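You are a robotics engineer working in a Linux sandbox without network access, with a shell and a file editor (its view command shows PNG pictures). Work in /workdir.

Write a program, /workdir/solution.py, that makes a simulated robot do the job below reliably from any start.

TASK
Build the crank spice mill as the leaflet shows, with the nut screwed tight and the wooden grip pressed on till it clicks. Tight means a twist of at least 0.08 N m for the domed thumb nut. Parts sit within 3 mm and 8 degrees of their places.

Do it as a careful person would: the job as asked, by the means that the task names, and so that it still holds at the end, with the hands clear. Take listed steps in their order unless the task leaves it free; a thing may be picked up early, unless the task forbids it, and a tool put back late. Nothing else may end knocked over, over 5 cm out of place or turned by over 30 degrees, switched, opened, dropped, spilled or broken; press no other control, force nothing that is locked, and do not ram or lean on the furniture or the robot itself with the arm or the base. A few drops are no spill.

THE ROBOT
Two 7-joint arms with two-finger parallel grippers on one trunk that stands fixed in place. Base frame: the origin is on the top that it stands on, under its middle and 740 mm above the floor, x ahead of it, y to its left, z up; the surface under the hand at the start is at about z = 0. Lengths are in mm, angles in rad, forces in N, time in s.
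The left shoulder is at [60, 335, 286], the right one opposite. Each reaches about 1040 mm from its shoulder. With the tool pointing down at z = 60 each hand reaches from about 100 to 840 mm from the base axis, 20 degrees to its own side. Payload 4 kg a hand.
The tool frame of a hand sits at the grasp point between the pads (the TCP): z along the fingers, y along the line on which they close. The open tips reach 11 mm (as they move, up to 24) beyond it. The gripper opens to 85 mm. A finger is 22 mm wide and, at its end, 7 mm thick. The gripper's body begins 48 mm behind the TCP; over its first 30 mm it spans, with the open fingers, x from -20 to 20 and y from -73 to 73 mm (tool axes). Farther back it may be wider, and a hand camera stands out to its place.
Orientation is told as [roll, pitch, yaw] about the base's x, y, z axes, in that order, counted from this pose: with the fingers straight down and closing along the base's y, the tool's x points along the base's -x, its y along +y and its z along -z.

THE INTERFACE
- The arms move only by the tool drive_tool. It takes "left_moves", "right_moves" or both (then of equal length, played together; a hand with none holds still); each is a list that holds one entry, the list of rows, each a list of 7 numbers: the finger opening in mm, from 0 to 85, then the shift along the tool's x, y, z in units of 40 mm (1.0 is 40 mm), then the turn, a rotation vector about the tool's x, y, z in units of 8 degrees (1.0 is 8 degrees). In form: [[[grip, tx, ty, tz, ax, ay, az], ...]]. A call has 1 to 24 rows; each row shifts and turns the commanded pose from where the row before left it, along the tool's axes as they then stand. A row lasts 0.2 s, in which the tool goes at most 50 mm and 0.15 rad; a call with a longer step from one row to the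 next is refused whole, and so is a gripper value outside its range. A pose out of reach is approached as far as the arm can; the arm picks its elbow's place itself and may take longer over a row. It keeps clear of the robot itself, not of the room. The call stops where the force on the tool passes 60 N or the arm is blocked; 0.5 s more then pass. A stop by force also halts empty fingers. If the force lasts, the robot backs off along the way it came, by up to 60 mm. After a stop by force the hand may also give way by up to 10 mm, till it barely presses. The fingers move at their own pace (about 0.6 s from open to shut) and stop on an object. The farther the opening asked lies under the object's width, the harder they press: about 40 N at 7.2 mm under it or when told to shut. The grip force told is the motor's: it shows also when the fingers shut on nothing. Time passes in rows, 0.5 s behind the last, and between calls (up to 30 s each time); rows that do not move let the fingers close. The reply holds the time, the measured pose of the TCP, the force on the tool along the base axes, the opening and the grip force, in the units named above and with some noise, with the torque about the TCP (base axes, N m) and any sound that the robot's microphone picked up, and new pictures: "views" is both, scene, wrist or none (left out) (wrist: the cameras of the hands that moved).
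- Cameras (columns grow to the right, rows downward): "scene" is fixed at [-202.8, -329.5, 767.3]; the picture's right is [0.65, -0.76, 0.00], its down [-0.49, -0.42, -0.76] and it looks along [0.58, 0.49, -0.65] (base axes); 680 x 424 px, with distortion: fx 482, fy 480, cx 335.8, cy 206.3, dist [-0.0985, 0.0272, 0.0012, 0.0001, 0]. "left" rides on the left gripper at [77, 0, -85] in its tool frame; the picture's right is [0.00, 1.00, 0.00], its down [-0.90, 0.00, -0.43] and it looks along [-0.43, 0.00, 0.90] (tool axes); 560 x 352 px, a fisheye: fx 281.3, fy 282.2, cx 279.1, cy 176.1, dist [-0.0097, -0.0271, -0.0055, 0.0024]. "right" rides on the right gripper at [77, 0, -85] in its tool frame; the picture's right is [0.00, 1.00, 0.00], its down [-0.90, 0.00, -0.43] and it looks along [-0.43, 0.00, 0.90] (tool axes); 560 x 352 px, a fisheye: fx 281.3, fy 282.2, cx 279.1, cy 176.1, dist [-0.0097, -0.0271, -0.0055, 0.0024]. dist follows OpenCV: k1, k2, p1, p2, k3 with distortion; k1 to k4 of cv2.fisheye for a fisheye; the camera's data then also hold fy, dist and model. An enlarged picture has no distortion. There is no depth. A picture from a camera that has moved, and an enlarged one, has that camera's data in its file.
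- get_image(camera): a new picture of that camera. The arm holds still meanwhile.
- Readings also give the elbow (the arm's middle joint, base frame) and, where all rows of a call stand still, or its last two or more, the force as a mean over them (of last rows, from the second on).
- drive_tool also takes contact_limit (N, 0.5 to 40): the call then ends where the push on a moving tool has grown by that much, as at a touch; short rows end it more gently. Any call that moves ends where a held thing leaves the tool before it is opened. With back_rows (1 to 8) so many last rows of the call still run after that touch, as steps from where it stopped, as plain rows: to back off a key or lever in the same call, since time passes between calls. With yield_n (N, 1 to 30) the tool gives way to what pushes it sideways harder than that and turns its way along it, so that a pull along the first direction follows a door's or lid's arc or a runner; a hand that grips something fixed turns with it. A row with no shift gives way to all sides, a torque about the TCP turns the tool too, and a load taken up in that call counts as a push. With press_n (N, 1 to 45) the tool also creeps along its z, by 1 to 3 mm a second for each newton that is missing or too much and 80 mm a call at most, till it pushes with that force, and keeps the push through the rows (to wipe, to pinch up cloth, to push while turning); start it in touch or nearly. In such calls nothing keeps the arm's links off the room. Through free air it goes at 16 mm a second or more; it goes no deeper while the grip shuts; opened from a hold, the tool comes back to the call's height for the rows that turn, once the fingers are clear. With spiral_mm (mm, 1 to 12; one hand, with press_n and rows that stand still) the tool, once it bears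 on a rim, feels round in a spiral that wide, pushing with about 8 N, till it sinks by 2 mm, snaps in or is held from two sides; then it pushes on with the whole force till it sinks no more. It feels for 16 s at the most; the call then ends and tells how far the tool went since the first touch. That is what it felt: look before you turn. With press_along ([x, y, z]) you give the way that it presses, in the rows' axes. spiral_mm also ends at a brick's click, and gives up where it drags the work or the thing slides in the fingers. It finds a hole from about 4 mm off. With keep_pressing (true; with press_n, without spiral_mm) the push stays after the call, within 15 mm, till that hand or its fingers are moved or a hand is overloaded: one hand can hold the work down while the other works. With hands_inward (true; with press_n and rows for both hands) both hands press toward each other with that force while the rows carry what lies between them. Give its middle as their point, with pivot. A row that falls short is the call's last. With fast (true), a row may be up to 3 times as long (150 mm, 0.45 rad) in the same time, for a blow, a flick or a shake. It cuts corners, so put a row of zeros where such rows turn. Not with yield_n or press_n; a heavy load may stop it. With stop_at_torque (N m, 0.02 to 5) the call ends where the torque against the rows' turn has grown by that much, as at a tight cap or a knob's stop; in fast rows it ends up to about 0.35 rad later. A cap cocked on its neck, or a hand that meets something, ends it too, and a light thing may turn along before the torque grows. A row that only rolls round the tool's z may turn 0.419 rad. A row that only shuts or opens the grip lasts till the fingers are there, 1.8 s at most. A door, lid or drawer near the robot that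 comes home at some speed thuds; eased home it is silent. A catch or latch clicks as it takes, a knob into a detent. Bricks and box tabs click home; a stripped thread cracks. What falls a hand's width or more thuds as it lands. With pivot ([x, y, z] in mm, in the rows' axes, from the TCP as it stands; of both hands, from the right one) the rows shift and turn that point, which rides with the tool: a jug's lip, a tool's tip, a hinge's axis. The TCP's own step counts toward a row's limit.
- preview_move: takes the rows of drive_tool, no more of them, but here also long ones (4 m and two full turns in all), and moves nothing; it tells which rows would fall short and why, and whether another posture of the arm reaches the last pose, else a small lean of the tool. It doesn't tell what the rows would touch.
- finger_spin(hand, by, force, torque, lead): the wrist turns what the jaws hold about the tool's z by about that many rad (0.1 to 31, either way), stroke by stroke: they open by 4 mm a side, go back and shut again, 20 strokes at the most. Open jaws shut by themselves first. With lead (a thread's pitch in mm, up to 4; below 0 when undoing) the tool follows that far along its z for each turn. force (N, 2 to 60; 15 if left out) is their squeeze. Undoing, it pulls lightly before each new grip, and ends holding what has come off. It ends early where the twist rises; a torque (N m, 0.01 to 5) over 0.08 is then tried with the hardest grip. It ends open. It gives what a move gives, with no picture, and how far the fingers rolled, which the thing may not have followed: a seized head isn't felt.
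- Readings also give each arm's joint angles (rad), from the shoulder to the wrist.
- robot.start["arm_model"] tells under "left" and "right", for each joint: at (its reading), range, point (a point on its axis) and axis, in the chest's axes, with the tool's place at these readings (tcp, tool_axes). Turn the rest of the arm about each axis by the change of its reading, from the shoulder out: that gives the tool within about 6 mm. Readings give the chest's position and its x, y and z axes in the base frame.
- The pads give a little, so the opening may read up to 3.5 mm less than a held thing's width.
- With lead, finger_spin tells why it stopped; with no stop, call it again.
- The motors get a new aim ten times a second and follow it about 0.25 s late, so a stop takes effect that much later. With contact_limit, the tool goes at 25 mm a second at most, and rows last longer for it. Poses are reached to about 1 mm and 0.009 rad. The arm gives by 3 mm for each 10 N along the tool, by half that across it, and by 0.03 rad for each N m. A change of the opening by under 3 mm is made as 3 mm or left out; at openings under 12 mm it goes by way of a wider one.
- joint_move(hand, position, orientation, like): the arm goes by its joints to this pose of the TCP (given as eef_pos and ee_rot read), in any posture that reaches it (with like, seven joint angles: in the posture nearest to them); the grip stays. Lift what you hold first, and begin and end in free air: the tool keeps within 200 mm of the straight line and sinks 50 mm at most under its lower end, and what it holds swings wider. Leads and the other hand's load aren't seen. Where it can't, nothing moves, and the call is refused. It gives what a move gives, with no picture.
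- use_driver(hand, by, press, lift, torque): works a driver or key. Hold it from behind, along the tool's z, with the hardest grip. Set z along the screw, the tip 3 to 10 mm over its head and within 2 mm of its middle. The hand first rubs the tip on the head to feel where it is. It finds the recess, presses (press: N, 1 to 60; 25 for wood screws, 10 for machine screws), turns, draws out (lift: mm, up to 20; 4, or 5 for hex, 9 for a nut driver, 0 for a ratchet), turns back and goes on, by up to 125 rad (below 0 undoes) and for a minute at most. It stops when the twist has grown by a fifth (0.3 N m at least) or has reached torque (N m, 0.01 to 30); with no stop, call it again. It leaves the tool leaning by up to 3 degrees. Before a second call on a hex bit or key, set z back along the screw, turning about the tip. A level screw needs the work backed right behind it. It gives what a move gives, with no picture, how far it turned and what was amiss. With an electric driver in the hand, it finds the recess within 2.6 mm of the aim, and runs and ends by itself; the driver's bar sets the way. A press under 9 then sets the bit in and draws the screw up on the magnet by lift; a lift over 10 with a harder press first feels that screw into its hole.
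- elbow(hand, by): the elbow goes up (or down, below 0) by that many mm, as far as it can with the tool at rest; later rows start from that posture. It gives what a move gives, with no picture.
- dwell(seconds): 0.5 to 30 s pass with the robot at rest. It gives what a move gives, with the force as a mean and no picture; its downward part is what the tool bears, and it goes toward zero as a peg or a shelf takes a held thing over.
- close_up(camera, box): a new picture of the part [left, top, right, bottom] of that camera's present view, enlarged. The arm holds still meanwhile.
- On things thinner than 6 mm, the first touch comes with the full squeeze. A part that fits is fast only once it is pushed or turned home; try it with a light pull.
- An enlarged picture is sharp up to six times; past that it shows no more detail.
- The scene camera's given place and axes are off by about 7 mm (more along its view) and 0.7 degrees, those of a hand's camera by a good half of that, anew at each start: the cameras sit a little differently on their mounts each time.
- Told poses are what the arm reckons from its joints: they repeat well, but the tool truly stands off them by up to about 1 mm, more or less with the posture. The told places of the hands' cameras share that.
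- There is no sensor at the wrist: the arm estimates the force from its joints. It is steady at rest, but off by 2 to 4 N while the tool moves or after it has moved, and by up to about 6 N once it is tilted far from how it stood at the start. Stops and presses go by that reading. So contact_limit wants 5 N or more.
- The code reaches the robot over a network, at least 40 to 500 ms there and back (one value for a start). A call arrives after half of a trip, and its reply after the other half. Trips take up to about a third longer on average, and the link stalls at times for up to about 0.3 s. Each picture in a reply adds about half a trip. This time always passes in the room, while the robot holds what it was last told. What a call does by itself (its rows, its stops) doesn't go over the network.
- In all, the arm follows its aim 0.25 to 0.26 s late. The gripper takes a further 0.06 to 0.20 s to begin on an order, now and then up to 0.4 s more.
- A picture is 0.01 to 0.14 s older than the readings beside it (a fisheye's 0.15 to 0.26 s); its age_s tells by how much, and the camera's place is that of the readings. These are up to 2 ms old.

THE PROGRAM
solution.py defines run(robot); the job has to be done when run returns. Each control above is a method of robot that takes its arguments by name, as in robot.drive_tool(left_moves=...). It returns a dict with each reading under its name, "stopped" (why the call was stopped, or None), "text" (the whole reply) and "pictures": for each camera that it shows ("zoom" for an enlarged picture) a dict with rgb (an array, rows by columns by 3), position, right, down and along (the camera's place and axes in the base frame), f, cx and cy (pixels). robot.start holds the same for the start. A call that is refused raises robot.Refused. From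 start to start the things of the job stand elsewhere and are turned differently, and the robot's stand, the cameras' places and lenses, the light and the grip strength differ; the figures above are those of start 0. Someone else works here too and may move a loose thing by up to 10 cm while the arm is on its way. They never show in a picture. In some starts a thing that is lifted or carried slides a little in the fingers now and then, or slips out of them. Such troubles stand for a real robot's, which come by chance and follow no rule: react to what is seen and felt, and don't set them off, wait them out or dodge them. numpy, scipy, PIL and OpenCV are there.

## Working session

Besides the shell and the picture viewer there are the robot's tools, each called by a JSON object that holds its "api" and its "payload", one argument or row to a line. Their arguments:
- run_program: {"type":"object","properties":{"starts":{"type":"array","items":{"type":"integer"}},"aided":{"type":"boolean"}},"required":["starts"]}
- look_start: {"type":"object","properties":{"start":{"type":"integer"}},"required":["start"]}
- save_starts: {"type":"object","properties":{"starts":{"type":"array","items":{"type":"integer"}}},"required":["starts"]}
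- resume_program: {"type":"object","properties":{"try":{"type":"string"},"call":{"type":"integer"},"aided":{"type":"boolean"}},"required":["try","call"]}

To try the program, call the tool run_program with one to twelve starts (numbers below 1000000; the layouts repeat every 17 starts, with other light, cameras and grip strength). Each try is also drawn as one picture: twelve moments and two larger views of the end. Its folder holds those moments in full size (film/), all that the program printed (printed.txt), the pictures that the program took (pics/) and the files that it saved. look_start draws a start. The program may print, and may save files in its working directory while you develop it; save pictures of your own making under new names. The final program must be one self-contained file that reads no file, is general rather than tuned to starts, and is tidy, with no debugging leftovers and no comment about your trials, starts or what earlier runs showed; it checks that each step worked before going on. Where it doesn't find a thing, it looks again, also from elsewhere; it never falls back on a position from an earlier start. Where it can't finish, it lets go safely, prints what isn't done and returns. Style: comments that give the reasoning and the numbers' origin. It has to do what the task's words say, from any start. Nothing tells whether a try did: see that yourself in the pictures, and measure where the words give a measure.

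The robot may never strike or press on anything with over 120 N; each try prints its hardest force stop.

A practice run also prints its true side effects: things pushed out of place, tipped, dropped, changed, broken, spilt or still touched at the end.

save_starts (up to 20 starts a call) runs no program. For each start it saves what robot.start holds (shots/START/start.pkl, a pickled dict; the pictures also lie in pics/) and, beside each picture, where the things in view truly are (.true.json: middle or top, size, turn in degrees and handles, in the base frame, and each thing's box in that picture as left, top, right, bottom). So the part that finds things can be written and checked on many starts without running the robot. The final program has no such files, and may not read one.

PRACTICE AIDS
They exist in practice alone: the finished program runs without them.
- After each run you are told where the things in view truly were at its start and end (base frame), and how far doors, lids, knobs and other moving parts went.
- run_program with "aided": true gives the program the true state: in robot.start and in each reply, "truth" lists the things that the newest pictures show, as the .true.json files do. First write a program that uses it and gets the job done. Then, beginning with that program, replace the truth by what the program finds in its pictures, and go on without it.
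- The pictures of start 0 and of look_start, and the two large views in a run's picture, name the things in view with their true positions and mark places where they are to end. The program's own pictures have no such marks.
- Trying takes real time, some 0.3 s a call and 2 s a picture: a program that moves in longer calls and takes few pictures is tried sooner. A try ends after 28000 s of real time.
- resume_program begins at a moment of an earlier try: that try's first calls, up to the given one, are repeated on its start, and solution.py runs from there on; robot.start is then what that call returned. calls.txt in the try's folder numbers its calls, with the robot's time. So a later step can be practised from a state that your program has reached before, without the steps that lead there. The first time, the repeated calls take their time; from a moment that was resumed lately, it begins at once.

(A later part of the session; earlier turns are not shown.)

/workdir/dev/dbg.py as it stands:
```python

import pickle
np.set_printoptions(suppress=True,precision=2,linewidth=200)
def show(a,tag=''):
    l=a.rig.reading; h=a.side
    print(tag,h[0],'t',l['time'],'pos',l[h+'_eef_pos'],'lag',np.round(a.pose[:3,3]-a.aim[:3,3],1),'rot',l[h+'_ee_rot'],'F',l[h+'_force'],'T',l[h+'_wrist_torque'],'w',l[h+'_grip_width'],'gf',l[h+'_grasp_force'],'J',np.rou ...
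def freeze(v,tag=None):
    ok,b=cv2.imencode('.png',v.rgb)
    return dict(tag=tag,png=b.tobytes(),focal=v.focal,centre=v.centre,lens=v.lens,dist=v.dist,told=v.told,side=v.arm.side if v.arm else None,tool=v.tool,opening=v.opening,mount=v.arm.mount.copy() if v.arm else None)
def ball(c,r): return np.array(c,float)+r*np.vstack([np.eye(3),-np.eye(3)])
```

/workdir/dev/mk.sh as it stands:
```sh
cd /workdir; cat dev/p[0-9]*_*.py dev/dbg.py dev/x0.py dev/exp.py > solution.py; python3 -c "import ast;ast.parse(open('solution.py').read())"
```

{"api": "run_program", "payload": {
  "starts": [17,18,22],
  "aided": true
}}

```text
start 17: the program ran to its end; ended at 126 s after 67 calls; force stops 0; side effects: none; picture: runs/019_start17/film.png
truly, at the start (base frame, mm): mill body middle [433.0, 171.0, 43.0], turned -81.0 degrees; grounds drawer middle [266.0, 397.0, 24.0], turned -94.0 degrees; ring burr middle [274.0, 537.0, 19.0], turned 164.0 degrees; burr spindle middle [445.0, 384.0, 78.0], turned -94.0 degrees; brass hopper middle [383.0, 489.0, 29.0], turned -94.0 degrees; hopper cover middle [260.0, 6.0, 17.0], turned -94.0 degrees; spacer collar middle [367.0, 25.0, 10.0], turned -94.0 degrees; setting ring middle [363.0, -30.0, 9.0], turned -94.0 degrees; crank arm middle [490.0, -120.0, 22.0], turned -68.0 degrees; domed thumb nut middle [360.0, -88.0, 14.0], turned -94.0 degrees; crank grip middle [226.0, -95.0, 21.0], turned -46.0 degrees; crank tray middle [338.0, -29.0, 7.0], turned -94.0 degrees; burr tray middle [349.0, 441.0, 8.0], turned -94.0 degrees; leaflet middle [624.0, 164.0, 133.0], turned -90.0 degrees
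truly, at the end (base frame, mm): mill body middle [433.0, 171.0, 43.0], turned -81.0 degrees; grounds drawer middle [266.0, 397.0, 24.0], turned -94.0 degrees; ring burr middle [274.0, 537.0, 19.0], turned 164.0 degrees; burr spindle middle [445.0, 384.0, 78.0], turned -94.0 degrees; brass hopper middle [383.0, 489.0, 29.0], turned -94.0 degrees; hopper cover middle [260.0, 6.0, 17.0], turned -94.0 degrees; spacer collar middle [367.0, 25.0, 10.0], turned -94.0 degrees; setting ring middle [363.0, -30.0, 9.0], turned -94.0 degrees; crank arm middle [490.0, -120.0, 22.0], turned -68.0 degrees; domed thumb nut middle [360.0, -88.0, 14.0], turned -94.0 degrees; crank grip middle [226.0, -95.0, 21.0], turned -46.0 degrees; burr tray middle [349.0, 441.0, 8.0], turned -94.0 degrees; crank tray middle [338.0, -29.0, 7.0], turned -94.0 degrees
[-0.25  0.24 -0.55  1.8   0.14  1.14 -0.16] [ 0.18  0.23  0.    1.79  0.    1.12 -0.  ]
left [262.26 273.65 250.  ] strain 0.0 [-0.53 -0.18 -0.22  2.22 -0.04  1.1   0.07] [-0.27 -0.17  0.    2.2   0.    1.11 -0.  ]
   elbow [ 0.17 -0.22 -0.59  2.22 -0.13  1.12  0.2 ] [0.14 0.  ]
left [194.24 493.96 250.  ] strain 0.0 [-0.08 -0.27 -0.76  2.22 -0.2   1.13  0.3 ] [ 0.88 -0.16  0.    2.2   0.    1.1  -0.  ]
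   elbow [ 0.19  0.28 -0.6   1.77  0.18  1.14 -0.2 ] [0.14 0.  ]
left [372.74 565.53 250.  ] strain 0.0 [ 0.19  0.28 -0.6   1.77  0.18  1.15 -0.2 ] [0.65 0.26 0.   1.75 0.   1.13 0.  ]
   elbow [ 0.17  0.17 -0.62  1.89  0.12  1.11 -0.15] [0.1 0. ]
left [330. 551. 250.] strain 0.0 [ 0.17  0.17 -0.62  1.89  0.12  1.11 -0.15] [ 0.69  0.16  0.    1.87  0.    1.1  -0.  ]
right [439.96 180.35 244.6 ] strain 0.4 [ 0.86  0.89 -0.22  0.7   0.18  1.57 -0.07] [ 0.93  0.87  0.    0.71 -0.    1.56  0.  ]
   elbow [ 0.72  0.85 -0.38  0.78  0.28  1.54  1.44] [0.22 0.  ]
right [469.41 139.65 246.55] strain 0.35 [ 0.68  0.87 -0.5   0.78  0.38  1.55  1.4 ] [0.85 0.83 0.   0.79 0.   1.52 1.58]
   elbow [ 0.83  0.91 -0.19  1.03  0.16  1.22  1.44] [0.3 0. ]
right [444.58 161.03 127.09] strain 0.17 [ 0.75  0.93 -0.36  1.02  0.31  1.23  1.35] [0.91 0.9  0.   1.03 0.   1.21 1.52]
right [402.63 130.21 131.03] strain 0.0 [ 1.02  0.78  0.17  1.28 -0.13  1.1   0.09] [ 0.93  0.78  0.    1.27 -0.    1.09  0.  ]
   elbow [ 1.14  0.92  0.43  1.04 -0.36  1.24 -1.32] [0.83 0.  ]
right [420.13 179.23 127.09] strain 0.0 [ 1.17  0.93  0.52  1.05 -0.43  1.26 -1.27] [ 0.96  0.9   0.    1.03  0.    1.21 -1.52]
   elbow [ 0.8   0.88  0.1   0.68 -0.08  1.58 -1.31] [0.54 0.  ]
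right [517.84 116.72 247.86] strain 0.44 [ 0.9   0.89  0.42  0.68 -0.33  1.61 -1.21] [ 0.77  0.88  0.    0.67  0.    1.59 -1.34]
right [432.6  -64.28 250.  ] strain 0.03 [ 0.49  0.41 -0.18  1.53  0.08  1.21 -0.06] [ 0.62  0.4   0.    1.54  0.    1.2  -0.  ]
   elbow [ 0.88  0.3  -0.44  1.73  0.14  1.14 -0.14] [0.17 0.  ]
right [196.86  42.47 250.  ] strain 0.0 [ 0.88  0.3  -0.44  1.73  0.14  1.14 -0.14] [ 1.22  0.27  0.    1.73  0.    1.14 -0.  ]
right [ 194.24 -166.04  250.  ] strain 0.0 [ 0.59 -0.16 -0.25  2.2  -0.04  1.1   0.07] [ 0.88 -0.16  0.    2.2   0.    1.1  -0.  ]
right [ 371.33 -231.74  250.  ] strain 0.0 [ 0.32  0.11  0.02  1.94 -0.    1.09  0.  ] [ 0.31  0.11  0.    1.93  0.    1.09 -0.  ]
right [ 330. -335.  250.] strain 0.0 [ 0.15 -0.03  0.17  2.08  0.    1.08 -0.  ] [-0.02 -0.02  0.    2.07  0.    1.08 -0.  ]

start 18: the program ran to its end; ended at 126 s after 68 calls; force stops 0; side effects: none; picture: runs/019_start18/film.png
truly, at the start (base frame, mm): mill body middle [353.0, -101.0, 43.0], turned 40.0 degrees; grounds drawer middle [254.0, 119.0, 24.0], turned -98.0 degrees; ring burr middle [266.0, 237.0, 19.0], turned -159.0 degrees; burr spindle middle [433.0, 96.0, 78.0], turned -98.0 degrees; brass hopper middle [377.0, 204.0, 29.0], turned -98.0 degrees; hopper cover middle [240.0, -328.0, 17.0], turned -86.0 degrees; spacer collar middle [343.0, -296.0, 10.0], turned -86.0 degrees; setting ring middle [347.0, -351.0, 9.0], turned -86.0 degrees; crank arm middle [448.0, -293.0, 20.0], turned -96.0 degrees; domed thumb nut middle [351.0, -408.0, 14.0], turned -86.0 degrees; crank grip middle [222.0, -413.0, 21.0], turned 115.0 degrees; leaflet middle [640.0, -129.0, 133.0], turned -88.0 degrees; crank tray middle [322.0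, -352.0, 7.0], turned -86.0 degrees; burr tray middle [340.0, 158.0, 8.0], turned -98.0 degrees
truly, at the end (base frame, mm): mill body middle [353.0, -101.0, 43.0], turned 40.0 degrees; grounds drawer middle [254.0, 119.0, 24.0], turned -98.0 degrees; ring burr middle [266.0, 237.0, 19.0], turned -159.0 degrees; burr spindle middle [433.0, 96.0, 78.0], turned -98.0 degrees; brass hopper middle [377.0, 204.0, 29.0], turned -98.0 degrees; hopper cover middle [240.0, -328.0, 17.0], turned -86.0 degrees; spacer collar middle [343.0, -296.0, 10.0], turned -86.0 degrees; setting ring middle [347.0, -351.0, 9.0], turned -86.0 degrees; crank arm middle [448.0, -293.0, 20.0], turned -96.0 degrees; domed thumb nut middle [351.0, -408.0, 14.0], turned -86.0 degrees; crank grip middle [222.0, -413.0, 21.0], turned 115.0 degrees; crank tray middle [322.0, -352.0, 7.0], turned -86.0 degrees; burr tray middle [340.0, 158.0, 8.0], turned -98.0 degrees
-0.99  0.13  0.16  1.91 -0.03  1.1  -0.48] [-1.13  0.13  0.    1.92  0.    1.1  -0.51]
left [252.42 191.18 250.  ] strain 0.0 [-0.7  -0.1  -0.07  2.15 -0.01  1.08  0.  ] [-0.62 -0.1   0.    2.15  0.    1.09  0.  ]
   elbow [-0.42  0.08 -0.35  1.98  0.03  1.09 -0.04] [0.1 0. ]
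left [370.95 299.88 250.  ] strain 0.0 [-0.42  0.08 -0.35  1.98  0.03  1.09 -0.04] [-0.1   0.08  0.    1.97  0.    1.09 -0.  ]
   elbow [-0.2   0.   -0.53  2.06  0.    1.08 -0.01] [0.1 0. ]
left [330. 420. 250.] strain 0.0 [-0.2   0.   -0.53  2.06  0.    1.08 -0.01] [ 0.32  0.02  0.    2.04  0.    1.09 -0.  ]
right [362.18 -93.82 244.6 ] strain 0.0 [ 0.45  0.26 -0.26  1.78  0.07  1.11 -0.07] [ 0.66  0.25  0.    1.79 -0.    1.11 -0.  ]
   elbow [ 0.14  0.25 -0.49  1.81  0.14  1.11  1.49] [0. 0.]
right [ 379.84 -140.86  246.55] strain 0.0 [ 0.14  0.26 -0.49  1.81  0.14  1.11  1.49] [ 0.53  0.22  0.    1.82 -0.    1.11  1.63]
   elbow [ 0.5   0.41 -0.17  2.02  0.1   0.72  1.44] [0.24 0.  ]
right [ 361.53 -113.67  127.09] strain 0.0 [ 0.29  0.44 -0.45  2.01  0.28  0.74  1.26] [0.62 0.4  0.   2.02 0.   0.72 1.54]
right [ 312.94 -132.31  131.03] strain 0.0 [ 0.82  0.3   0.2   2.18 -0.1   0.67  0.12] [ 0.66  0.3   0.    2.17  0.    0.67 -0.  ]
   elbow [ 0.99  0.41  0.39  2.03 -0.23  0.74 -1.3 ] [0.22 0.  ]
right [342.76 -89.66 127.09] strain 0.0 [ 1.14  0.44  0.58  2.04 -0.35  0.76 -1.18] [ 0.7   0.4   0.    2.02 -0.    0.72 -1.54]
   elbow [ 0.79  0.27  0.5   1.77 -0.14  1.14 -1.08] [0. 0.]
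right [ 420.48 -175.77  247.86] strain 0.0 [ 0.79  0.27  0.5   1.77 -0.14  1.14 -1.08] [ 0.4   0.26  0.    1.75 -0.    1.13 -1.24]
   elbow [ 0.36  0.22  0.45  1.82 -0.11  1.13  0.13] [0.14 0.  ]
right [ 430.91 -330.98  250.  ] strain 0.0 [ 0.36  0.22  0.45  1.82 -0.11  1.13  0.13] [-0.    0.21  0.    1.81  0.    1.12  0.  ]
right [ 251.   -181.29  250.  ] strain 0.0 [ 0.73 -0.09  0.07  2.14  0.01  1.09 -0.  ] [ 0.66 -0.09  0.    2.14  0.    1.09 -0.  ]
   elbow [ 0.18 -0.16  0.71  2.17  0.12  1.1  -0.15] [0.1 0. ]
right [ 252.42 -468.82  250.  ] strain 0.0 [ 0.18 -0.16  0.71  2.17  0.12  1.1  -0.15] [-0.62 -0.1   0.    2.15  0.    1.09  0.  ]
   elbow [0.22 0.   0.72 2.06 0.   1.08 0.01] [0.1 0. ]
right [ 312.09 -464.71  250.  ] strain 0.0 [0.22 0.   0.72 2.06 0.   1.08 0.01] [-0.49  0.02  0.    2.04  0.    1.09 -0.  ]
   elbow [ 0.28  0.01  0.65  2.05 -0.    1.09  0.02] [0. 0.]
right [ 330. -431.  250.] strain 0.0 [ 0.28  0.01  0.65  2.05 -0.    1.09  0.02] [-0.36  0.03  0.    2.03  0.    1.09 -0.  ]

start 22: the program ran to its end; ended at 131 s after 66 calls; force stops 0; side effects: none; picture: runs/019_start22/film.png
truly, at the start (base frame, mm): mill body middle [291.0, 194.0, 43.0], turned -159.0 degrees; grounds drawer middle [196.0, 380.0, 24.0], turned -90.0 degrees; ring burr middle [4.0, 473.0, 15.0], turned 4.0 degrees; burr spindle middle [376.0, 380.0, 78.0], turned -90.0 degrees; brass hopper middle [306.0, 480.0, 29.0], turned -90.0 degrees; hopper cover middle [196.0, -5.0, 17.0], turned -90.0 degrees; spacer collar middle [301.0, 20.0, 10.0], turned -90.0 degrees; setting ring middle [301.0, -35.0, 9.0], turned -90.0 degrees; crank arm middle [233.0, 80.0, 14.0], turned 178.0 degrees; domed thumb nut middle [301.0, -93.0, 14.0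], turned -90.0 degrees; crank grip middle [108.0, 6.0, 17.0], turned 131.0 degrees; leaflet middle [542.0, 194.0, 133.0], turned -91.0 degrees; crank tray middle [276.0, -35.0, 7.0], turned -90.0 degrees; burr tray middle [276.0, 430.0, 8.0], turned -90.0 degrees
truly, at the end (base frame, mm): mill body middle [291.0, 194.0, 43.0], turned -159.0 degrees; grounds drawer middle [196.0, 380.0, 24.0], turned -90.0 degrees; ring burr middle [4.0, 473.0, 15.0], turned 4.0 degrees; burr spindle middle [376.0, 380.0, 78.0], turned -90.0 degrees; brass hopper middle [306.0, 480.0, 29.0], turned -90.0 degrees; hopper cover middle [196.0, -5.0, 17.0], turned -90.0 degrees; spacer collar middle [301.0, 20.0, 10.0], turned -90.0 degrees; setting ring middle [301.0, -35.0, 9.0], turned -90.0 degrees; crank arm middle [233.0, 80.0, 14.0], turned 178.0 degrees; domed thumb nut middle [301.0, -93.0, 14.0], turned -90.0 degrees; crank grip middle [108.0, 6.0, 17.0], turned 131.0 degrees; burr tray middle [276.0, 430.0, 8.0], turned -90.0 degrees; crank tray middle [276.0, -35.0, 7.0], turned -90.0 degrees
  1.08 -1.05] [0.22 0.  ]
left [246.22 103.79 247.86] strain 0.0 [ 0.01  0.1   0.96  2.   -0.09  1.08 -1.05] [-0.88  0.04  0.    2.02  0.    1.08 -1.15]
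left [431.17 421.82 250.  ] strain 0.0 [ 0.47  0.25  0.28  1.78 -0.08  1.13  0.08] [ 0.24  0.24  0.    1.78 -0.    1.13 -0.  ]
   elbow [ 0.44 -0.19  0.43  2.21  0.09  1.11 -0.16] [0.1 0. ]
left [264.22 306.71 250.  ] strain 0.0 [ 0.44 -0.19  0.43  2.21  0.09  1.11 -0.16] [-0.11 -0.18  0.    2.21  0.    1.11  0.  ]
left [194.68 516.63 250.  ] strain 0.0 [ 0.86 -0.12 -0.09  2.17 -0.01  1.09  0.01] [ 0.95 -0.12  0.    2.16  0.    1.09  0.  ]
left [372.99 588.21 250.  ] strain 0.0 [ 0.73  0.29  0.05  1.71 -0.02  1.15  0.02] [0.69 0.29 0.   1.71 0.   1.15 0.  ]
left [330. 574. 250.] strain 0.0 [ 0.76  0.2   0.03  1.83 -0.    1.11  0.  ] [ 0.73  0.2   0.    1.83  0.    1.11 -0.  ]
   elbow [ 1.06  0.72 -0.21  1.02  0.14  1.41 -0.08] [0.3 0. ]
right [295.7  204.67 244.6 ] strain 0.0 [ 0.98  0.74 -0.39  1.01  0.26  1.43 -0.16] [ 1.16  0.71  0.    1.02  0.    1.41 -0.  ]
   elbow [ 0.88  0.71 -0.41  1.08  0.27  1.4   1.41] [0.37 0.  ]
right [333.48 171.55 246.55] strain 0.0 [ 0.82  0.73 -0.55  1.07  0.36  1.42  1.35] [1.07 0.67 0.   1.08 0.   1.38 1.58]
   elbow [ 1.03  0.79 -0.19  1.28  0.15  1.08  1.42] [0.37 0.  ]
right [304.51 186.86 127.09] strain 0.0 [ 0.94  0.81 -0.37  1.28  0.3   1.1   1.31] [ 1.13  0.78  0.    1.29 -0.    1.08  1.53]
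right [270.48 147.47 131.03] strain 0.0 [ 1.26  0.67  0.18  1.5  -0.14  0.98  0.12] [ 1.16  0.67  0.    1.49  0.    0.98 -0.  ]
   elbow [ 1.27  0.78  0.17  1.29 -0.13  1.09 -1.43] [0.46 0.  ]
right [276.62 199.16 127.09] strain 0.0 [ 1.46  0.82  0.55  1.3  -0.44  1.14 -1.22] [ 1.18  0.78  0.    1.29  0.    1.08 -1.53]
right [385.8  159.99 247.86] strain 0.0 [ 1.06  0.72  0.18  1.   -0.12  1.44 -1.25] [ 0.98  0.72  0.    0.99  0.    1.43 -1.33]
right [432.81 -41.56 250.  ] strain 0.0 [ 0.63  0.43 -0.04  1.49  0.01  1.22 -0.01] [ 0.66  0.43  0.    1.49 -0.    1.22  0.  ]
right [197.02  65.41 250.  ] strain 0.0 [ 1.02  0.33 -0.29  1.66  0.1   1.16 -0.1 ] [ 1.24  0.32  0.    1.67 -0.    1.16  0.  ]
right [ 194.68 -143.37  250.  ] strain 0.0 [ 0.76 -0.11 -0.16  2.16 -0.02  1.1   0.04] [ 0.95 -0.12  0.    2.16  0.    1.09  0.  ]
right [ 371.52 -209.29  250.  ] strain 0.0 [ 0.48  0.13  0.12  1.92 -0.01  1.1   0.02] [ 0.37  0.13  0.    1.91  0.    1.1  -0.  ]
right [ 330. -335.  250.] strain 0.0 [ 0.28 -0.03  0.29  2.09  0.01  1.08 -0.  ] [-0.02 -0.02  0.    2.07  0.    1.08  0.  ]
```

```bash
cd /workdir; sed -i -e "s/^    if abs(j\[2\])>.3:/    if abs(j[2]*np.sin(j[1]))>.25:/" -e "s/; print('   elbow',J(a),np.round(gap(p,a.pose),3))//" -e "/print(a.side,goal\[:3,3\],'strain'/d" dev/exp.py; sh dev/mk.sh; tail -32 solution.py | head -12
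```

```text
    return [t for t in rig.robot.get_image(camera='right')['truth'] if name in t['name']][0]
def brief(r): print(' | '.join(l for l in r['text'].split('\n') if not l.startswith(('left_','right_','chest'))))
def J(a): return np.round(a.read('joint angles')*a.mirror,2)
def move(a,goal,h=0):
    h=max(h,a.aim[2,3],goal[2,3]); s=shifted(a.aim,UP*(h-a.aim[2,3])); g=shifted(goal,UP*(h-goal[2,3]))
    r=min(a.routes(s,g),key=lambda r:max(a.strain(p) for p in r)+len(r)*.001)
    a.go(s,*r,goal,rest=2); j=J(a)
    if abs(j[2]*np.sin(j[1]))>.25:
        p=a.pose; a.rig.call('elbow',hand=a.side,by=300)
def run(robot):
    rig=Rig(robot); L,R=rig.arms
    T={t['name']:t for t in robot.start['truth'] if t['centre'][2]<300}; pickle.dump(T,open('T.pkl','wb'))
```

{"api": "run_program", "payload": {
  "starts": [19,20,21,23,24,25,26],
  "aided": true
}}

```text
start 19: the program ran to its end; ended at 103 s after 57 calls; force stops 0; side effects: none; picture: runs/020_start19/film.png
truly, at the start (base frame, mm): mill body middle [370.0, -105.0, 43.0], turned -83.0 degrees; grounds drawer middle [287.0, 122.0, 24.0], turned -179.0 degrees; ring burr middle [149.0, 154.0, 15.0], turned -180.0 degrees; burr spindle middle [476.0, 80.0, 78.0], turned -90.0 degrees; brass hopper middle [406.0, 180.0, 29.0], turned -90.0 degrees; hopper cover middle [274.0, -316.0, 18.0], turned -88.0 degrees; spacer collar middle [401.0, -280.0, 10.0], turned -90.0 degrees; setting ring middle [401.0, -335.0, 9.0], turned -90.0 degrees; crank arm middle [510.0, -448.0, 12.0], turned 2.0 degrees; domed thumb nut middle [401.0, -393.0, 14.0], turned -90.0 degrees; crank grip middle [193.0, -397.0, 17.0], turned 105.0 degrees; leaflet middle [642.0, -111.0, 133.0], turned -91.0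 degrees; crank tray middle [376.0, -335.0, 7.0], turned -90.0 degrees; burr tray middle [376.0, 130.0, 8.0], turned -90.0 degrees
truly, at the end (base frame, mm): mill body middle [370.0, -105.0, 43.0], turned -83.0 degrees; grounds drawer middle [287.0, 122.0, 24.0], turned -179.0 degrees; ring burr middle [149.0, 154.0, 15.0], turned -180.0 degrees; burr spindle middle [476.0, 80.0, 78.0], turned -90.0 degrees; brass hopper middle [406.0, 180.0, 29.0], turned -90.0 degrees; hopper cover middle [274.0, -316.0, 18.0], turned -88.0 degrees; spacer collar middle [401.0, -280.0, 10.0], turned -90.0 degrees; setting ring middle [401.0, -335.0, 9.0], turned -90.0 degrees; crank arm middle [510.0, -448.0, 12.0], turned 2.0 degrees; domed thumb nut middle [401.0, -393.0, 14.0], turned -90.0 degrees; crank grip middle [193.0, -397.0, 17.0], turned 105.0 degrees; crank tray middle [376.0, -335.0, 7.0], turned -90.0 degrees; burr tray middle [376.0, 130.0, 8.0], turned -90.0 degrees
right [-0.2   0.03  0.18  2.03 -0.    1.09  0.01]
left [ 0.14  0.01 -0.19  2.05  0.    1.08 -0.01]

start 20: the program ran to its end; ended at 115 s after 59 calls; force stops 0; side effects: none; picture: runs/020_start20/film.png
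truly, at the start (base frame, mm): mill body middle [440.0, -131.0, 43.0], turned -73.0 degrees; grounds drawer middle [251.0, 50.0, 24.0], turned -93.0 degrees; ring burr middle [247.0, 155.0, 19.0], turned -93.0 degrees; burr spindle middle [431.0, 39.0, 78.0], turned -93.0 degrees; brass hopper middle [367.0, 143.0, 29.0], turned -93.0 degrees; hopper cover middle [305.0, -312.0, 17.0], turned -36.0 degrees; spacer collar middle [401.0, -280.0, 10.0], turned -90.0 degrees; setting ring middle [401.0, -335.0, 9.0], turned -90.0 degrees; crank arm middle [489.0, -314.0, 25.0], turned -84.0 degrees; domed thumb nut middle [401.0, -393.0, 14.0], turned -90.0 degrees; crank grip middle [207.0, -342.0, 17.0], turned -165.0 degrees; crank tray middle [376.0, -335.0, 7.0], turned -90.0 degrees; leaflet middle [636.0, -110.0, 133.0], turned -90.0 degrees; burr tray middle [334.0, 95.0, 8.0], turned -93.0 degrees
truly, at the end (base frame, mm): mill body middle [440.0, -131.0, 43.0], turned -73.0 degrees; grounds drawer middle [251.0, 50.0, 24.0], turned -93.0 degrees; ring burr middle [247.0, 155.0, 19.0], turned -93.0 degrees; burr spindle middle [431.0, 39.0, 78.0], turned -93.0 degrees; brass hopper middle [367.0, 143.0, 29.0], turned -93.0 degrees; hopper cover middle [305.0, -312.0, 17.0], turned -36.0 degrees; spacer collar middle [401.0, -280.0, 10.0], turned -90.0 degrees; setting ring middle [401.0, -335.0, 9.0], turned -90.0 degrees; crank arm middle [489.0, -314.0, 25.0], turned -84.0 degrees; domed thumb nut middle [401.0, -393.0, 14.0], turned -90.0 degrees; crank grip middle [207.0, -342.0, 17.0], turned -165.0 degrees; crank tray middle [376.0, -335.0, 7.0], turned -90.0 degrees; burr tray middle [334.0, 95.0, 8.0], turned -93.0 degrees
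right [-0.28  0.04  0.19  2.01 -0.01  1.09  0.02]
left [ 0.2   0.01 -0.13  2.04  0.    1.09 -0.01]

start 21: the program ran to its end; ended at 111 s after 59 calls; force stops 0; side effects: none; picture: runs/020_start21/film.png
truly, at the start (base frame, mm): mill body middle [319.0, 71.0, 43.0], turned 83.0 degrees; grounds drawer middle [258.0, 306.0, 24.0], turned -96.0 degrees; ring burr middle [225.0, 426.0, 19.0], turned 105.0 degrees; burr spindle middle [437.0, 286.0, 78.0], turned -96.0 degrees; brass hopper middle [378.0, 393.0, 29.0], turned -96.0 degrees; hopper cover middle [289.0, -94.0, 17.0], turned 61.0 degrees; spacer collar middle [401.0, -80.0, 10.0], turned -90.0 degrees; setting ring middle [401.0, -135.0, 9.0], turned -90.0 degrees; crank arm middle [473.0, -144.0, 16.0], turned 0.0 degrees; domed thumb nut middle [401.0, -193.0, 14.0], turned -90.0 degrees; crank grip middle [141.0, -203.0, 17.0], turned 6.0 degrees; crank tray middle [376.0, -135.0, 7.0], turned -90.0 degrees; burr tray middle [343.0, 347.0, 8.0], turned -96.0 degrees; leaflet middle [636.0, 90.0, 133.0], turned -90.0 degrees
truly, at the end (base frame, mm): mill body middle [319.0, 71.0, 43.0], turned 83.0 degrees; grounds drawer middle [258.0, 306.0, 24.0], turned -96.0 degrees; ring burr middle [225.0, 426.0, 19.0], turned 105.0 degrees; burr spindle middle [437.0, 286.0, 78.0], turned -96.0 degrees; brass hopper middle [378.0, 393.0, 29.0], turned -96.0 degrees; hopper cover middle [289.0, -94.0, 17.0], turned 61.0 degrees; spacer collar middle [401.0, -80.0, 10.0], turned -90.0 degrees; setting ring middle [401.0, -135.0, 9.0], turned -90.0 degrees; crank arm middle [473.0, -144.0, 16.0], turned 0.0 degrees; domed thumb nut middle [401.0, -193.0, 14.0], turned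 -90.0 degrees; crank grip middle [141.0, -203.0, 17.0], turned 6.0 degrees; burr tray middle [343.0, 347.0, 8.0], turned -96.0 degrees; crank tray middle [376.0, -135.0, 7.0], turned -90.0 degrees
left [ 0.38  0.04 -0.05  2.02 -0.    1.09 -0.  ]
right [ 0.09 -0.02  0.12  2.08  0.    1.08  0.01]

start 23: the program ran to its end; ended at 127 s after 57 calls; force stops 0; side effects: none; picture: runs/020_start23/film.png
truly, at the start (base frame, mm): mill body middle [407.0, -102.0, 43.0], turned -171.0 degrees; grounds drawer middle [296.0, 80.0, 24.0], turned -90.0 degrees; ring burr middle [168.0, 134.0, 15.0], turned 50.0 degrees; burr spindle middle [476.0, 80.0, 78.0], turned -90.0 degrees; brass hopper middle [406.0, 180.0, 29.0], turned -90.0 degrees; hopper cover middle [255.0, -307.0, 17.0], turned -19.0 degrees; spacer collar middle [375.0, -305.0, 10.0], turned -91.0 degrees; setting ring middle [373.0, -360.0, 9.0], turned -91.0 degrees; crank arm middle [464.0, -432.0, 24.0], turned -147.0 degrees; domed thumb nut middle [372.0, -418.0, 14.0], turned -91.0 degrees; crank grip middle [232.0, -423.0, 21.0], turned 135.0 degrees; crank tray middle [348.0, -359.0, 7.0], turned -91.0 degrees; leaflet middle [646.0, -122.0, 133.0], turned -91.0 degrees; burr tray middle [376.0, 130.0, 8.0], turned -90.0 degrees
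truly, at the end (base frame, mm): mill body middle [407.0, -102.0, 43.0], turned -171.0 degrees; grounds drawer middle [296.0, 80.0, 24.0], turned -90.0 degrees; ring burr middle [168.0, 134.0, 15.0], turned 50.0 degrees; burr spindle middle [476.0, 80.0, 78.0], turned -90.0 degrees; brass hopper middle [406.0, 180.0, 29.0], turned -90.0 degrees; hopper cover middle [255.0, -307.0, 17.0], turned -19.0 degrees; spacer collar middle [375.0, -305.0, 10.0], turned -91.0 degrees; setting ring middle [373.0, -360.0, 9.0], turned -91.0 degrees; crank arm middle [464.0, -432.0, 24.0], turned -147.0 degrees; domed thumb nut middle [372.0, -418.0, 14.0], turned -91.0 degrees; crank grip middle [232.0, -423.0, 21.0], turned 135.0 degrees; crank tray middle [348.0, -359.0, 7.0], turned -91.0 degrees; burr tray middle [376.0, 130.0, 8.0], turned -90.0 degrees
right [-0.13  0.02  0.24  2.04 -0.    1.09  0.01]
left [ 0.18  0.01 -0.16  2.05  0.    1.08 -0.01]

start 24: the program ran to its end; ended at 111 s after 58 calls; force stops 0; side effects: none; picture: runs/020_start24/film.png
truly, at the start (base frame, mm): mill body middle [397.0, 95.0, 43.0], turned -125.0 degrees; grounds drawer middle [296.0, 332.0, 24.0], turned 176.0 degrees; ring burr middle [168.0, 340.0, 15.0], turned -129.0 degrees; burr spindle middle [476.0, 280.0, 78.0], turned -90.0 degrees; brass hopper middle [406.0, 380.0, 29.0], turned -90.0 degrees; hopper cover middle [296.0, -105.0, 17.0], turned -90.0 degrees; spacer collar middle [401.0, -80.0, 10.0], turned -90.0 degrees; setting ring middle [401.0, -135.0, 9.0], turned -90.0 degrees; crank arm middle [404.0, -51.0, 20.0], turned -169.0 degrees; domed thumb nut middle [401.0, -193.0, 14.0], turned -90.0 degrees; crank grip middle [142.0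, -188.0, 17.0], turned -144.0 degrees; crank tray middle [376.0, -135.0, 7.0], turned -90.0 degrees; burr tray middle [376.0, 330.0, 8.0], turned -90.0 degrees; leaflet middle [645.0, 96.0, 133.0], turned -89.0 degrees
truly, at the end (base frame, mm): mill body middle [397.0, 95.0, 43.0], turned -125.0 degrees; grounds drawer middle [296.0, 332.0, 24.0], turned 176.0 degrees; ring burr middle [168.0, 340.0, 15.0], turned -129.0 degrees; burr spindle middle [476.0, 280.0, 78.0], turned -90.0 degrees; brass hopper middle [406.0, 380.0, 29.0], turned -90.0 degrees; hopper cover middle [296.0, -105.0, 17.0], turned -90.0 degrees; spacer collar middle [401.0, -80.0, 10.0], turned -90.0 degrees; setting ring middle [401.0, -135.0, 9.0], turned -90.0 degrees; crank arm middle [404.0, -51.0, 20.0], turned -169.0 degrees; domed thumb nut middle [401.0, -193.0, 14.0], turned -90.0 degrees; burr tray middle [376.0, 330.0, 8.0], turned -90.0 degrees; crank tray middle [376.0, -135.0, 7.0], turned -90.0 degrees
left [ 0.36  0.06 -0.14  1.99  0.01  1.09 -0.01]
right [ 0.13 -0.03  0.15  2.08  0.    1.08  0.  ]

start 25: the program ran to its end; ended at 130 s after 59 calls; force stops 0; side effects: none; picture: runs/020_start25/film.png
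truly, at the start (base frame, mm): mill body middle [345.0, 169.0, 43.0], turned 67.0 degrees; grounds drawer middle [296.0, 380.0, 24.0], turned -90.0 degrees; ring burr middle [186.0, 423.0, 15.0], turned -162.0 degrees; burr spindle middle [476.0, 380.0, 78.0], turned -90.0 degrees; brass hopper middle [406.0, 480.0, 29.0], turned -90.0 degrees; hopper cover middle [296.0, -5.0, 17.0], turned -90.0 degrees; spacer collar middle [401.0, 20.0, 10.0], turned -90.0 degrees; setting ring middle [401.0, -35.0, 9.0], turned -90.0 degrees; crank arm middle [495.0, -104.0, 24.0], turned -117.0 degrees; domed thumb nut middle [401.0, -93.0, 14.0], turned -90.0 degrees; crank grip middle [187.0, -123.0, 17.0], turned 171.0 degrees; crank tray middle [376.0, -35.0, 7.0], turned -90.0 degrees; burr tray middle [376.0, 430.0, 8.0], turned -90.0 degrees; leaflet middle [644.0, 204.0, 133.0], turned -90.0 degrees
truly, at the end (base frame, mm): mill body middle [345.0, 169.0, 43.0], turned 67.0 degrees; grounds drawer middle [296.0, 380.0, 24.0], turned -90.0 degrees; ring burr middle [186.0, 423.0, 15.0], turned -162.0 degrees; burr spindle middle [476.0, 380.0, 78.0], turned -90.0 degrees; brass hopper middle [406.0, 480.0, 29.0], turned -90.0 degrees; hopper cover middle [296.0, -5.0, 17.0], turned -90.0 degrees; spacer collar middle [401.0, 20.0, 10.0], turned -90.0 degrees; setting ring middle [401.0, -35.0, 9.0], turned -90.0 degrees; crank arm middle [495.0, -104.0, 24.0], turned -117.0 degrees; domed thumb nut middle [401.0, -93.0, 14.0], turned -90.0 degrees; crank grip middle [187.0, -123.0, 17.0], turned 171.0 degrees; burr tray middle [376.0, 430.0, 8.0], turned -90.0 degrees; crank tray middle [376.0, -35.0, 7.0], turned -90.0 degrees
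left [ 0.67  0.16 -0.02  1.88  0.    1.11 -0.  ]
right [ 0.15 -0.03  0.18  2.08  0.    1.08  0.  ]

start 26: the program ran to its end; ended at 106 s after 56 calls; force stops 0; side effects: none; picture: runs/020_start26/film.png
truly, at the start (base frame, mm): mill body middle [376.0, -83.0, 43.0], turned -9.0 degrees; grounds drawer middle [296.0, 80.0, 24.0], turned -90.0 degrees; ring burr middle [134.0, 55.0, 15.0], turned 151.0 degrees; burr spindle middle [476.0, 80.0, 78.0], turned -90.0 degrees; brass hopper middle [406.0, 180.0, 29.0], turned -90.0 degrees; hopper cover middle [257.0, -305.0, 17.0], turned -89.0 degrees; spacer collar middle [362.0, -278.0, 10.0], turned -89.0 degrees; setting ring middle [363.0, -333.0, 9.0], turned -89.0 degrees; crank arm middle [499.0, -379.0, 22.0], turned 10.0 degrees; domed thumb nut middle [364.0, -391.0, 14.0], turned -89.0 degrees; crank grip middle [249.0, -407.0, 21.0], turned -79.0 degrees; crank tray middle [338.0, -334.0, 7.0], turned -89.0 degrees; leaflet middle [636.0, -110.0, 133.0], turned -90.0 degrees; burr tray middle [376.0, 130.0, 8.0], turned -90.0 degrees; leaflet middle [634.0, -90.0, 793.0], turned -90.0 degrees
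truly, at the end (base frame, mm): mill body middle [376.0, -83.0, 43.0], turned -9.0 degrees; grounds drawer middle [296.0, 80.0, 24.0], turned -90.0 degrees; ring burr middle [134.0, 55.0, 15.0], turned 151.0 degrees; burr spindle middle [476.0, 80.0, 78.0], turned -90.0 degrees; brass hopper middle [406.0, 180.0, 29.0], turned -90.0 degrees; hopper cover middle [257.0, -305.0, 17.0], turned -89.0 degrees; spacer collar middle [362.0, -278.0, 10.0], turned -89.0 degrees; setting ring middle [363.0, -333.0, 9.0], turned -89.0 degrees; crank arm middle [499.0, -379.0, 22.0], turned 10.0 degrees; domed thumb nut middle [364.0, -391.0, 14.0], turned -89.0 degrees; crank grip middle [249.0, -407.0, 21.0], turned -79.0 degrees; crank tray middle [338.0, -334.0, 7.0], turned -89.0 degrees; burr tray middle [376.0, 130.0, 8.0], turned -90.0 degrees
right [-0.01  0.    0.29  2.06  0.    1.08  0.01]
left [ 0.13  0.01 -0.2   2.05  0.    1.08 -0.02]
```

{"api": "run_program", "payload": {
  "starts": [27,28,29,30,31,32,33],
  "aided": true
}}

```text
start 27: the program ran to its end; ended at 109 s after 58 calls; force stops 0; side effects: none; picture: runs/021_start27/film.png
truly, at the start (base frame, mm): mill body middle [411.0, -142.0, 43.0], turned 25.0 degrees; grounds drawer middle [269.0, 60.0, 24.0], turned -81.0 degrees; ring burr middle [229.0, 147.0, 19.0], turned -157.0 degrees; burr spindle middle [446.0, 88.0, 78.0], turned -81.0 degrees; brass hopper middle [361.0, 176.0, 29.0], turned -81.0 degrees; hopper cover middle [292.0, -306.0, 17.0], turned -17.0 degrees; spacer collar middle [383.0, -298.0, 10.0], turned -88.0 degrees; setting ring middle [385.0, -353.0, 9.0], turned -88.0 degrees; crank arm middle [507.0, -422.0, 24.0], turned -38.0 degrees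; domed thumb nut middle [386.0, -411.0, 14.0], turned -88.0 degrees; crank grip middle [237.0, -405.0, 21.0], turned 21.0 degrees; leaflet middle [632.0, -129.0, 133.0], turned -92.0 degrees; crank tray middle [360.0, -354.0, 7.0], turned -88.0 degrees; burr tray middle [340.0, 122.0, 8.0], turned -81.0 degrees
truly, at the end (base frame, mm): mill body middle [411.0, -142.0, 43.0], turned 25.0 degrees; grounds drawer middle [269.0, 60.0, 24.0], turned -81.0 degrees; ring burr middle [229.0, 147.0, 19.0], turned -157.0 degrees; burr spindle middle [446.0, 88.0, 78.0], turned -81.0 degrees; brass hopper middle [361.0, 176.0, 29.0], turned -81.0 degrees; hopper cover middle [292.0, -306.0, 17.0], turned -17.0 degrees; spacer collar middle [383.0, -298.0, 10.0], turned -88.0 degrees; setting ring middle [385.0, -353.0, 9.0], turned -88.0 degrees; crank arm middle [507.0, -422.0, 24.0], turned -38.0 degrees; domed thumb nut middle [386.0, -411.0, 14.0], turned -88.0 degrees; crank grip middle [237.0, -405.0, 21.0], turned 21.0 degrees; crank tray middle [360.0, -354.0, 7.0], turned -88.0 degrees; burr tray middle [340.0, 122.0, 8.0], turned -81.0 degrees
right [-0.36  0.06  0.14  2.   -0.01  1.09  0.02]
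left [ 0.18  0.01 -0.15  2.05 -0.    1.08 -0.  ]

start 28: the program ran to its end; ended at 115 s after 59 calls; force stops 0; side effects: none; picture: runs/021_start28/film.png
truly, at the start (base frame, mm): mill body middle [371.0, 91.0, 43.0], turned 79.0 degrees; grounds drawer middle [197.0, 282.0, 24.0], turned -97.0 degrees; ring burr middle [199.0, 387.0, 19.0], turned -97.0 degrees; burr spindle middle [375.0, 260.0, 78.0], turned -97.0 degrees; brass hopper middle [318.0, 367.0, 29.0], turned -97.0 degrees; hopper cover middle [234.0, -135.0, 17.0], turned -166.0 degrees; spacer collar middle [351.0, -130.0, 10.0], turned -90.0 degrees; setting ring middle [351.0, -185.0, 9.0], turned -90.0 degrees; crank arm middle [366.0, -70.0, 12.0], turned -5.0 degrees; domed thumb nut middle [351.0, -243.0, 14.0], turned -90.0 degrees; crank grip middle [156.0, -237.0, 17.0], turned 105.0 degrees; leaflet middle [586.0, 40.0, 133.0], turned -90.0 degrees; crank tray middle [326.0, -185.0, 7.0], turned -90.0 degrees; burr tray middle [282.0, 321.0, 8.0], turned -97.0 degrees; leaflet middle [584.0, 500.0, 793.0], turned -90.0 degrees
truly, at the end (base frame, mm): mill body middle [371.0, 91.0, 43.0], turned 79.0 degrees; grounds drawer middle [197.0, 282.0, 24.0], turned -97.0 degrees; ring burr middle [199.0, 387.0, 19.0], turned -97.0 degrees; burr spindle middle [375.0, 260.0, 78.0], turned -97.0 degrees; brass hopper middle [318.0, 367.0, 29.0], turned -97.0 degrees; hopper cover middle [234.0, -135.0, 17.0], turned -166.0 degrees; spacer collar middle [351.0, -130.0, 10.0], turned -90.0 degrees; setting ring middle [351.0, -185.0, 9.0], turned -90.0 degrees; crank arm middle [366.0, -70.0, 12.0], turned -5.0 degrees; domed thumb nut middle [351.0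, -243.0, 14.0], turned -90.0 degrees; crank grip middle [156.0, -237.0, 17.0], turned 105.0 degrees; crank tray middle [326.0, -185.0, 7.0], turned -90.0 degrees; burr tray middle [282.0, 321.0, 8.0], turned -97.0 degrees
left [ 0.44  0.06 -0.05  1.99  0.01  1.09 -0.02]
right [ 0.11 -0.03  0.13  2.08  0.    1.08  0.  ]

start 29: the program ran to its end; ended at 128 s after 59 calls; force stops 0; side effects: none; picture: runs/021_start29/film.png
truly, at the start (base frame, mm): mill body middle [330.0, 255.0, 43.0], turned 19.0 degrees; grounds drawer middle [236.0, 423.0, 24.0], turned -85.0 degrees; ring burr middle [203.0, 562.0, 19.0], turned 19.0 degrees; burr spindle middle [415.0, 440.0, 78.0], turned -85.0 degrees; brass hopper middle [336.0, 533.0, 29.0], turned -85.0 degrees; hopper cover middle [236.0, 68.0, 18.0], turned -119.0 degrees; spacer collar middle [351.0, 70.0, 10.0], turned -90.0 degrees; setting ring middle [351.0, 15.0, 9.0], turned -90.0 degrees; crank arm middle [364.0, 130.0, 12.0], turned 176.0 degrees; domed thumb nut middle [351.0, -43.0, 14.0], turned -90.0 degrees; crank grip middle [249.0, -61.0, 21.0], turned 171.0 degrees; crank tray middle [326.0, 15.0, 7.0], turned -90.0 degrees; burr tray middle [310.0, 480.0, 8.0], turned -85.0 degrees; leaflet middle [590.0, 204.0, 133.0], turned -90.0 degrees
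truly, at the end (base frame, mm): mill body middle [330.0, 255.0, 43.0], turned 19.0 degrees; grounds drawer middle [236.0, 423.0, 24.0], turned -85.0 degrees; ring burr middle [203.0, 562.0, 19.0], turned 19.0 degrees; burr spindle middle [415.0, 440.0, 78.0], turned -85.0 degrees; brass hopper middle [336.0, 533.0, 29.0], turned -85.0 degrees; hopper cover middle [236.0, 68.0, 18.0], turned -119.0 degrees; spacer collar middle [351.0, 70.0, 10.0], turned -90.0 degrees; setting ring middle [351.0, 15.0, 9.0], turned -90.0 degrees; crank arm middle [364.0, 130.0, 12.0], turned 176.0 degrees; domed thumb nut middle [351.0, -43.0, 14.0], turned -90.0 degrees; crank grip middle [249.0, -61.0, 21.0], turned 171.0 degrees; burr tray middle [310.0, 480.0, 8.0], turned -85.0 degrees; crank tray middle [326.0, 15.0, 7.0], turned -90.0 degrees
left [ 0.83  0.29 -0.02  1.7   0.    1.15 -0.  ]
right [ 0.1  -0.02  0.13  2.08  0.    1.08  0.  ]

start 30: the program ran to its end; ended at 129 s after 57 calls; force stops 0; side effects: none; picture: runs/021_start30/film.png
truly, at the start (base frame, mm): mill body middle [371.0, -116.0, 43.0], turned -132.0 degrees; grounds drawer middle [253.0, 108.0, 24.0], turned -96.0 degrees; ring burr middle [282.0, 243.0, 19.0], turned 43.0 degrees; burr spindle middle [432.0, 88.0, 78.0], turned -96.0 degrees; brass hopper middle [374.0, 195.0, 29.0], turned -96.0 degrees; hopper cover middle [296.0, -305.0, 17.0], turned -90.0 degrees; spacer collar middle [401.0, -280.0, 10.0], turned -90.0 degrees; setting ring middle [401.0, -335.0, 9.0], turned -90.0 degrees; crank arm middle [394.0, -453.0, 12.0], turned -7.0 degrees; domed thumb nut middle [401.0, -393.0, 14.0], turned -90.0 degrees; crank grip middle [269.0, -410.0, 21.0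], turned 165.0 degrees; crank tray middle [376.0, -335.0, 7.0], turned -90.0 degrees; leaflet middle [643.0, -147.0, 133.0], turned -90.0 degrees; burr tray middle [338.0, 149.0, 8.0], turned -96.0 degrees
truly, at the end (base frame, mm): mill body middle [371.0, -116.0, 43.0], turned -132.0 degrees; grounds drawer middle [253.0, 108.0, 24.0], turned -96.0 degrees; ring burr middle [282.0, 243.0, 19.0], turned 43.0 degrees; burr spindle middle [432.0, 88.0, 78.0], turned -96.0 degrees; brass hopper middle [374.0, 195.0, 29.0], turned -96.0 degrees; hopper cover middle [296.0, -305.0, 17.0], turned -90.0 degrees; spacer collar middle [401.0, -280.0, 10.0], turned -90.0 degrees; setting ring middle [401.0, -335.0, 9.0], turned -90.0 degrees; crank arm middle [394.0, -453.0, 12.0], turned -7.0 degrees; domed thumb nut middle [401.0, -393.0, 14.0], turned -90.0 degrees; crank grip middle [269.0, -410.0, 21.0], turned 165.0 degrees; crank tray middle [376.0, -335.0, 7.0], turned -90.0 degrees; burr tray middle [338.0, 149.0, 8.0], turned -96.0 degrees
right [-0.23  0.04  0.19  2.02 -0.01  1.09  0.02]
left [ 0.15  0.01 -0.18  2.05  0.    1.08 -0.01]

start 31: the program ran to its end; ended at 115 s after 57 calls; force stops 0; side effects: none; picture: runs/021_start31/film.png
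truly, at the start (base frame, mm): mill body middle [365.0, -110.0, 43.0], turned -91.0 degrees; grounds drawer middle [259.0, 101.0, 24.0], turned -89.0 degrees; ring burr middle [241.0, 227.0, 19.0], turned -96.0 degrees; burr spindle middle [450.0, 67.0, 78.0], turned -95.0 degrees; brass hopper middle [390.0, 173.0, 29.0], turned -95.0 degrees; hopper cover middle [303.0, -336.0, 17.0], turned 101.0 degrees; spacer collar middle [401.0, -280.0, 10.0], turned -90.0 degrees; setting ring middle [401.0, -335.0, 9.0], turned -90.0 degrees; crank arm middle [398.0, -433.0, 24.0], turned 1.0 degrees; domed thumb nut middle [401.0, -393.0, 14.0], turned -90.0 degrees; crank grip middle [170.0, -342.0, 17.0], turned -121.0 degrees; crank tray middle [376.0, -335.0, 7.0], turned -90.0 degrees; leaflet middle [636.0, -110.0, 133.0], turned -90.0 degrees; burr tray middle [355.0, 126.0, 8.0], turned -95.0 degrees
truly, at the end (base frame, mm): mill body middle [365.0, -110.0, 43.0], turned -91.0 degrees; grounds drawer middle [259.0, 101.0, 24.0], turned -89.0 degrees; ring burr middle [241.0, 227.0, 19.0], turned -96.0 degrees; burr spindle middle [450.0, 67.0, 78.0], turned -95.0 degrees; brass hopper middle [390.0, 173.0, 29.0], turned -95.0 degrees; hopper cover middle [303.0, -336.0, 17.0], turned 101.0 degrees; spacer collar middle [401.0, -280.0, 10.0], turned -90.0 degrees; setting ring middle [401.0, -335.0, 9.0], turned -90.0 degrees; crank arm middle [398.0, -433.0, 24.0], turned 1.0 degrees; domed thumb nut middle [401.0, -393.0, 14.0], turned -90.0 degrees; crank grip middle [170.0, -342.0, 17.0], turned -121.0 degrees; crank tray middle [376.0, -335.0, 7.0], turned -90.0 degrees; burr tray middle [355.0, 126.0, 8.0], turned -95.0 degrees
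right [-0.15  0.03  0.25  2.03 -0.01  1.09  0.02]
left [ 0.17  0.01 -0.16  2.05  0.    1.09 -0.02]

start 32: the program ran to its end; ended at 126 s after 59 calls; force stops 0; side effects: none; picture: runs/021_start32/film.png
truly, at the start (base frame, mm): mill body middle [318.0, 90.0, 43.0], turned -180.0 degrees; grounds drawer middle [253.0, 296.0, 24.0], turned -96.0 degrees; ring burr middle [255.0, 401.0, 19.0], turned -96.0 degrees; burr spindle middle [432.0, 275.0, 78.0], turned -96.0 degrees; brass hopper middle [374.0, 383.0, 29.0], turned -96.0 degrees; hopper cover middle [296.0, -105.0, 17.0], turned -90.0 degrees; spacer collar middle [401.0, -80.0, 10.0], turned -90.0 degrees; setting ring middle [401.0, -135.0, 9.0], turned -90.0 degrees; crank arm middle [405.0, -120.0, 26.0], turned 134.0 degrees; domed thumb nut middle [401.0, -193.0, 14.0], turned -90.0 degrees; crank grip middle [180.0, -112.0, 17.0], turned 15.0 degrees; burr tray middle [338.0, 336.0, 8.0], turned -96.0 degrees; crank tray middle [376.0, -135.0, 7.0], turned -90.0 degrees; leaflet middle [647.0, 110.0, 133.0], turned -90.0 degrees
truly, at the end (base frame, mm): mill body middle [318.0, 90.0, 43.0], turned -180.0 degrees; grounds drawer middle [253.0, 296.0, 24.0], turned -96.0 degrees; ring burr middle [255.0, 401.0, 19.0], turned -96.0 degrees; burr spindle middle [432.0, 275.0, 78.0], turned -96.0 degrees; brass hopper middle [374.0, 383.0, 29.0], turned -96.0 degrees; hopper cover middle [296.0, -105.0, 17.0], turned -90.0 degrees; spacer collar middle [401.0, -80.0, 10.0], turned -90.0 degrees; setting ring middle [401.0, -135.0, 9.0], turned -90.0 degrees; crank arm middle [405.0, -120.0, 26.0], turned 134.0 degrees; domed thumb nut middle [401.0, -193.0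, 14.0], turned -90.0 degrees; crank grip middle [180.0, -112.0, 17.0], turned 15.0 degrees; burr tray middle [338.0, 336.0, 8.0], turned -96.0 degrees; crank tray middle [376.0, -135.0, 7.0], turned -90.0 degrees
left [ 0.54  0.06  0.07  1.99 -0.01  1.09  0.01]
right [ 0.07 -0.02  0.09  2.08  0.    1.08  0.  ]

start 33: the program ran to its end; ended at 117 s after 57 calls; force stops 0; side effects: none; picture: runs/021_start33/film.png
truly, at the start (base frame, mm): mill body middle [314.0, -89.0, 43.0], turned 131.0 degrees; grounds drawer middle [242.0, 101.0, 24.0], turned -88.0 degrees; ring burr middle [199.0, 201.0, 19.0], turned 59.0 degrees; burr spindle middle [421.0, 107.0, 78.0], turned -88.0 degrees; brass hopper middle [348.0, 205.0, 29.0], turned -88.0 degrees; hopper cover middle [206.0, -343.0, 17.0], turned -84.0 degrees; spacer collar middle [308.0, -306.0, 10.0], turned -84.0 degrees; setting ring middle [314.0, -361.0, 9.0], turned -84.0 degrees; crank arm middle [379.0, -384.0, 25.0], turned 124.0 degrees; domed thumb nut middle [320.0, -418.0, 14.0], turned -84.0 degrees; crank grip middle [169.0, -429.0, 21.0], turned -69.0 degrees; crank tray middle [289.0, -364.0, 7.0], turned -84.0 degrees; leaflet middle [595.0, -131.0, 133.0], turned -90.0 degrees; burr tray middle [320.0, 154.0, 8.0], turned -88.0 degrees
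truly, at the end (base frame, mm): mill body middle [314.0, -89.0, 43.0], turned 131.0 degrees; grounds drawer middle [242.0, 101.0, 24.0], turned -88.0 degrees; ring burr middle [199.0, 201.0, 19.0], turned 59.0 degrees; burr spindle middle [421.0, 107.0, 78.0], turned -88.0 degrees; brass hopper middle [348.0, 205.0, 29.0], turned -88.0 degrees; hopper cover middle [206.0, -343.0, 17.0], turned -84.0 degrees; spacer collar middle [308.0, -306.0, 10.0], turned -84.0 degrees; setting ring middle [314.0, -361.0, 9.0], turned -84.0 degrees; crank arm middle [379.0, -384.0, 25.0], turned 124.0 degrees; domed thumb nut middle [320.0, -418.0, 14.0], turned -84.0 degrees; crank grip middle [169.0, -429.0, 21.0], turned -69.0 degrees; crank tray middle [289.0, -364.0, 7.0], turned -84.0 degrees; burr tray middle [320.0, 154.0, 8.0], turned -88.0 degrees; leaflet middle [595.0, -131.0, 133.0], turned -90.0 degrees
right [-0.1   0.01  0.23  2.05 -0.    1.08  0.01]
left [ 0.17  0.01 -0.15  2.04  0.    1.09 -0.01]
```

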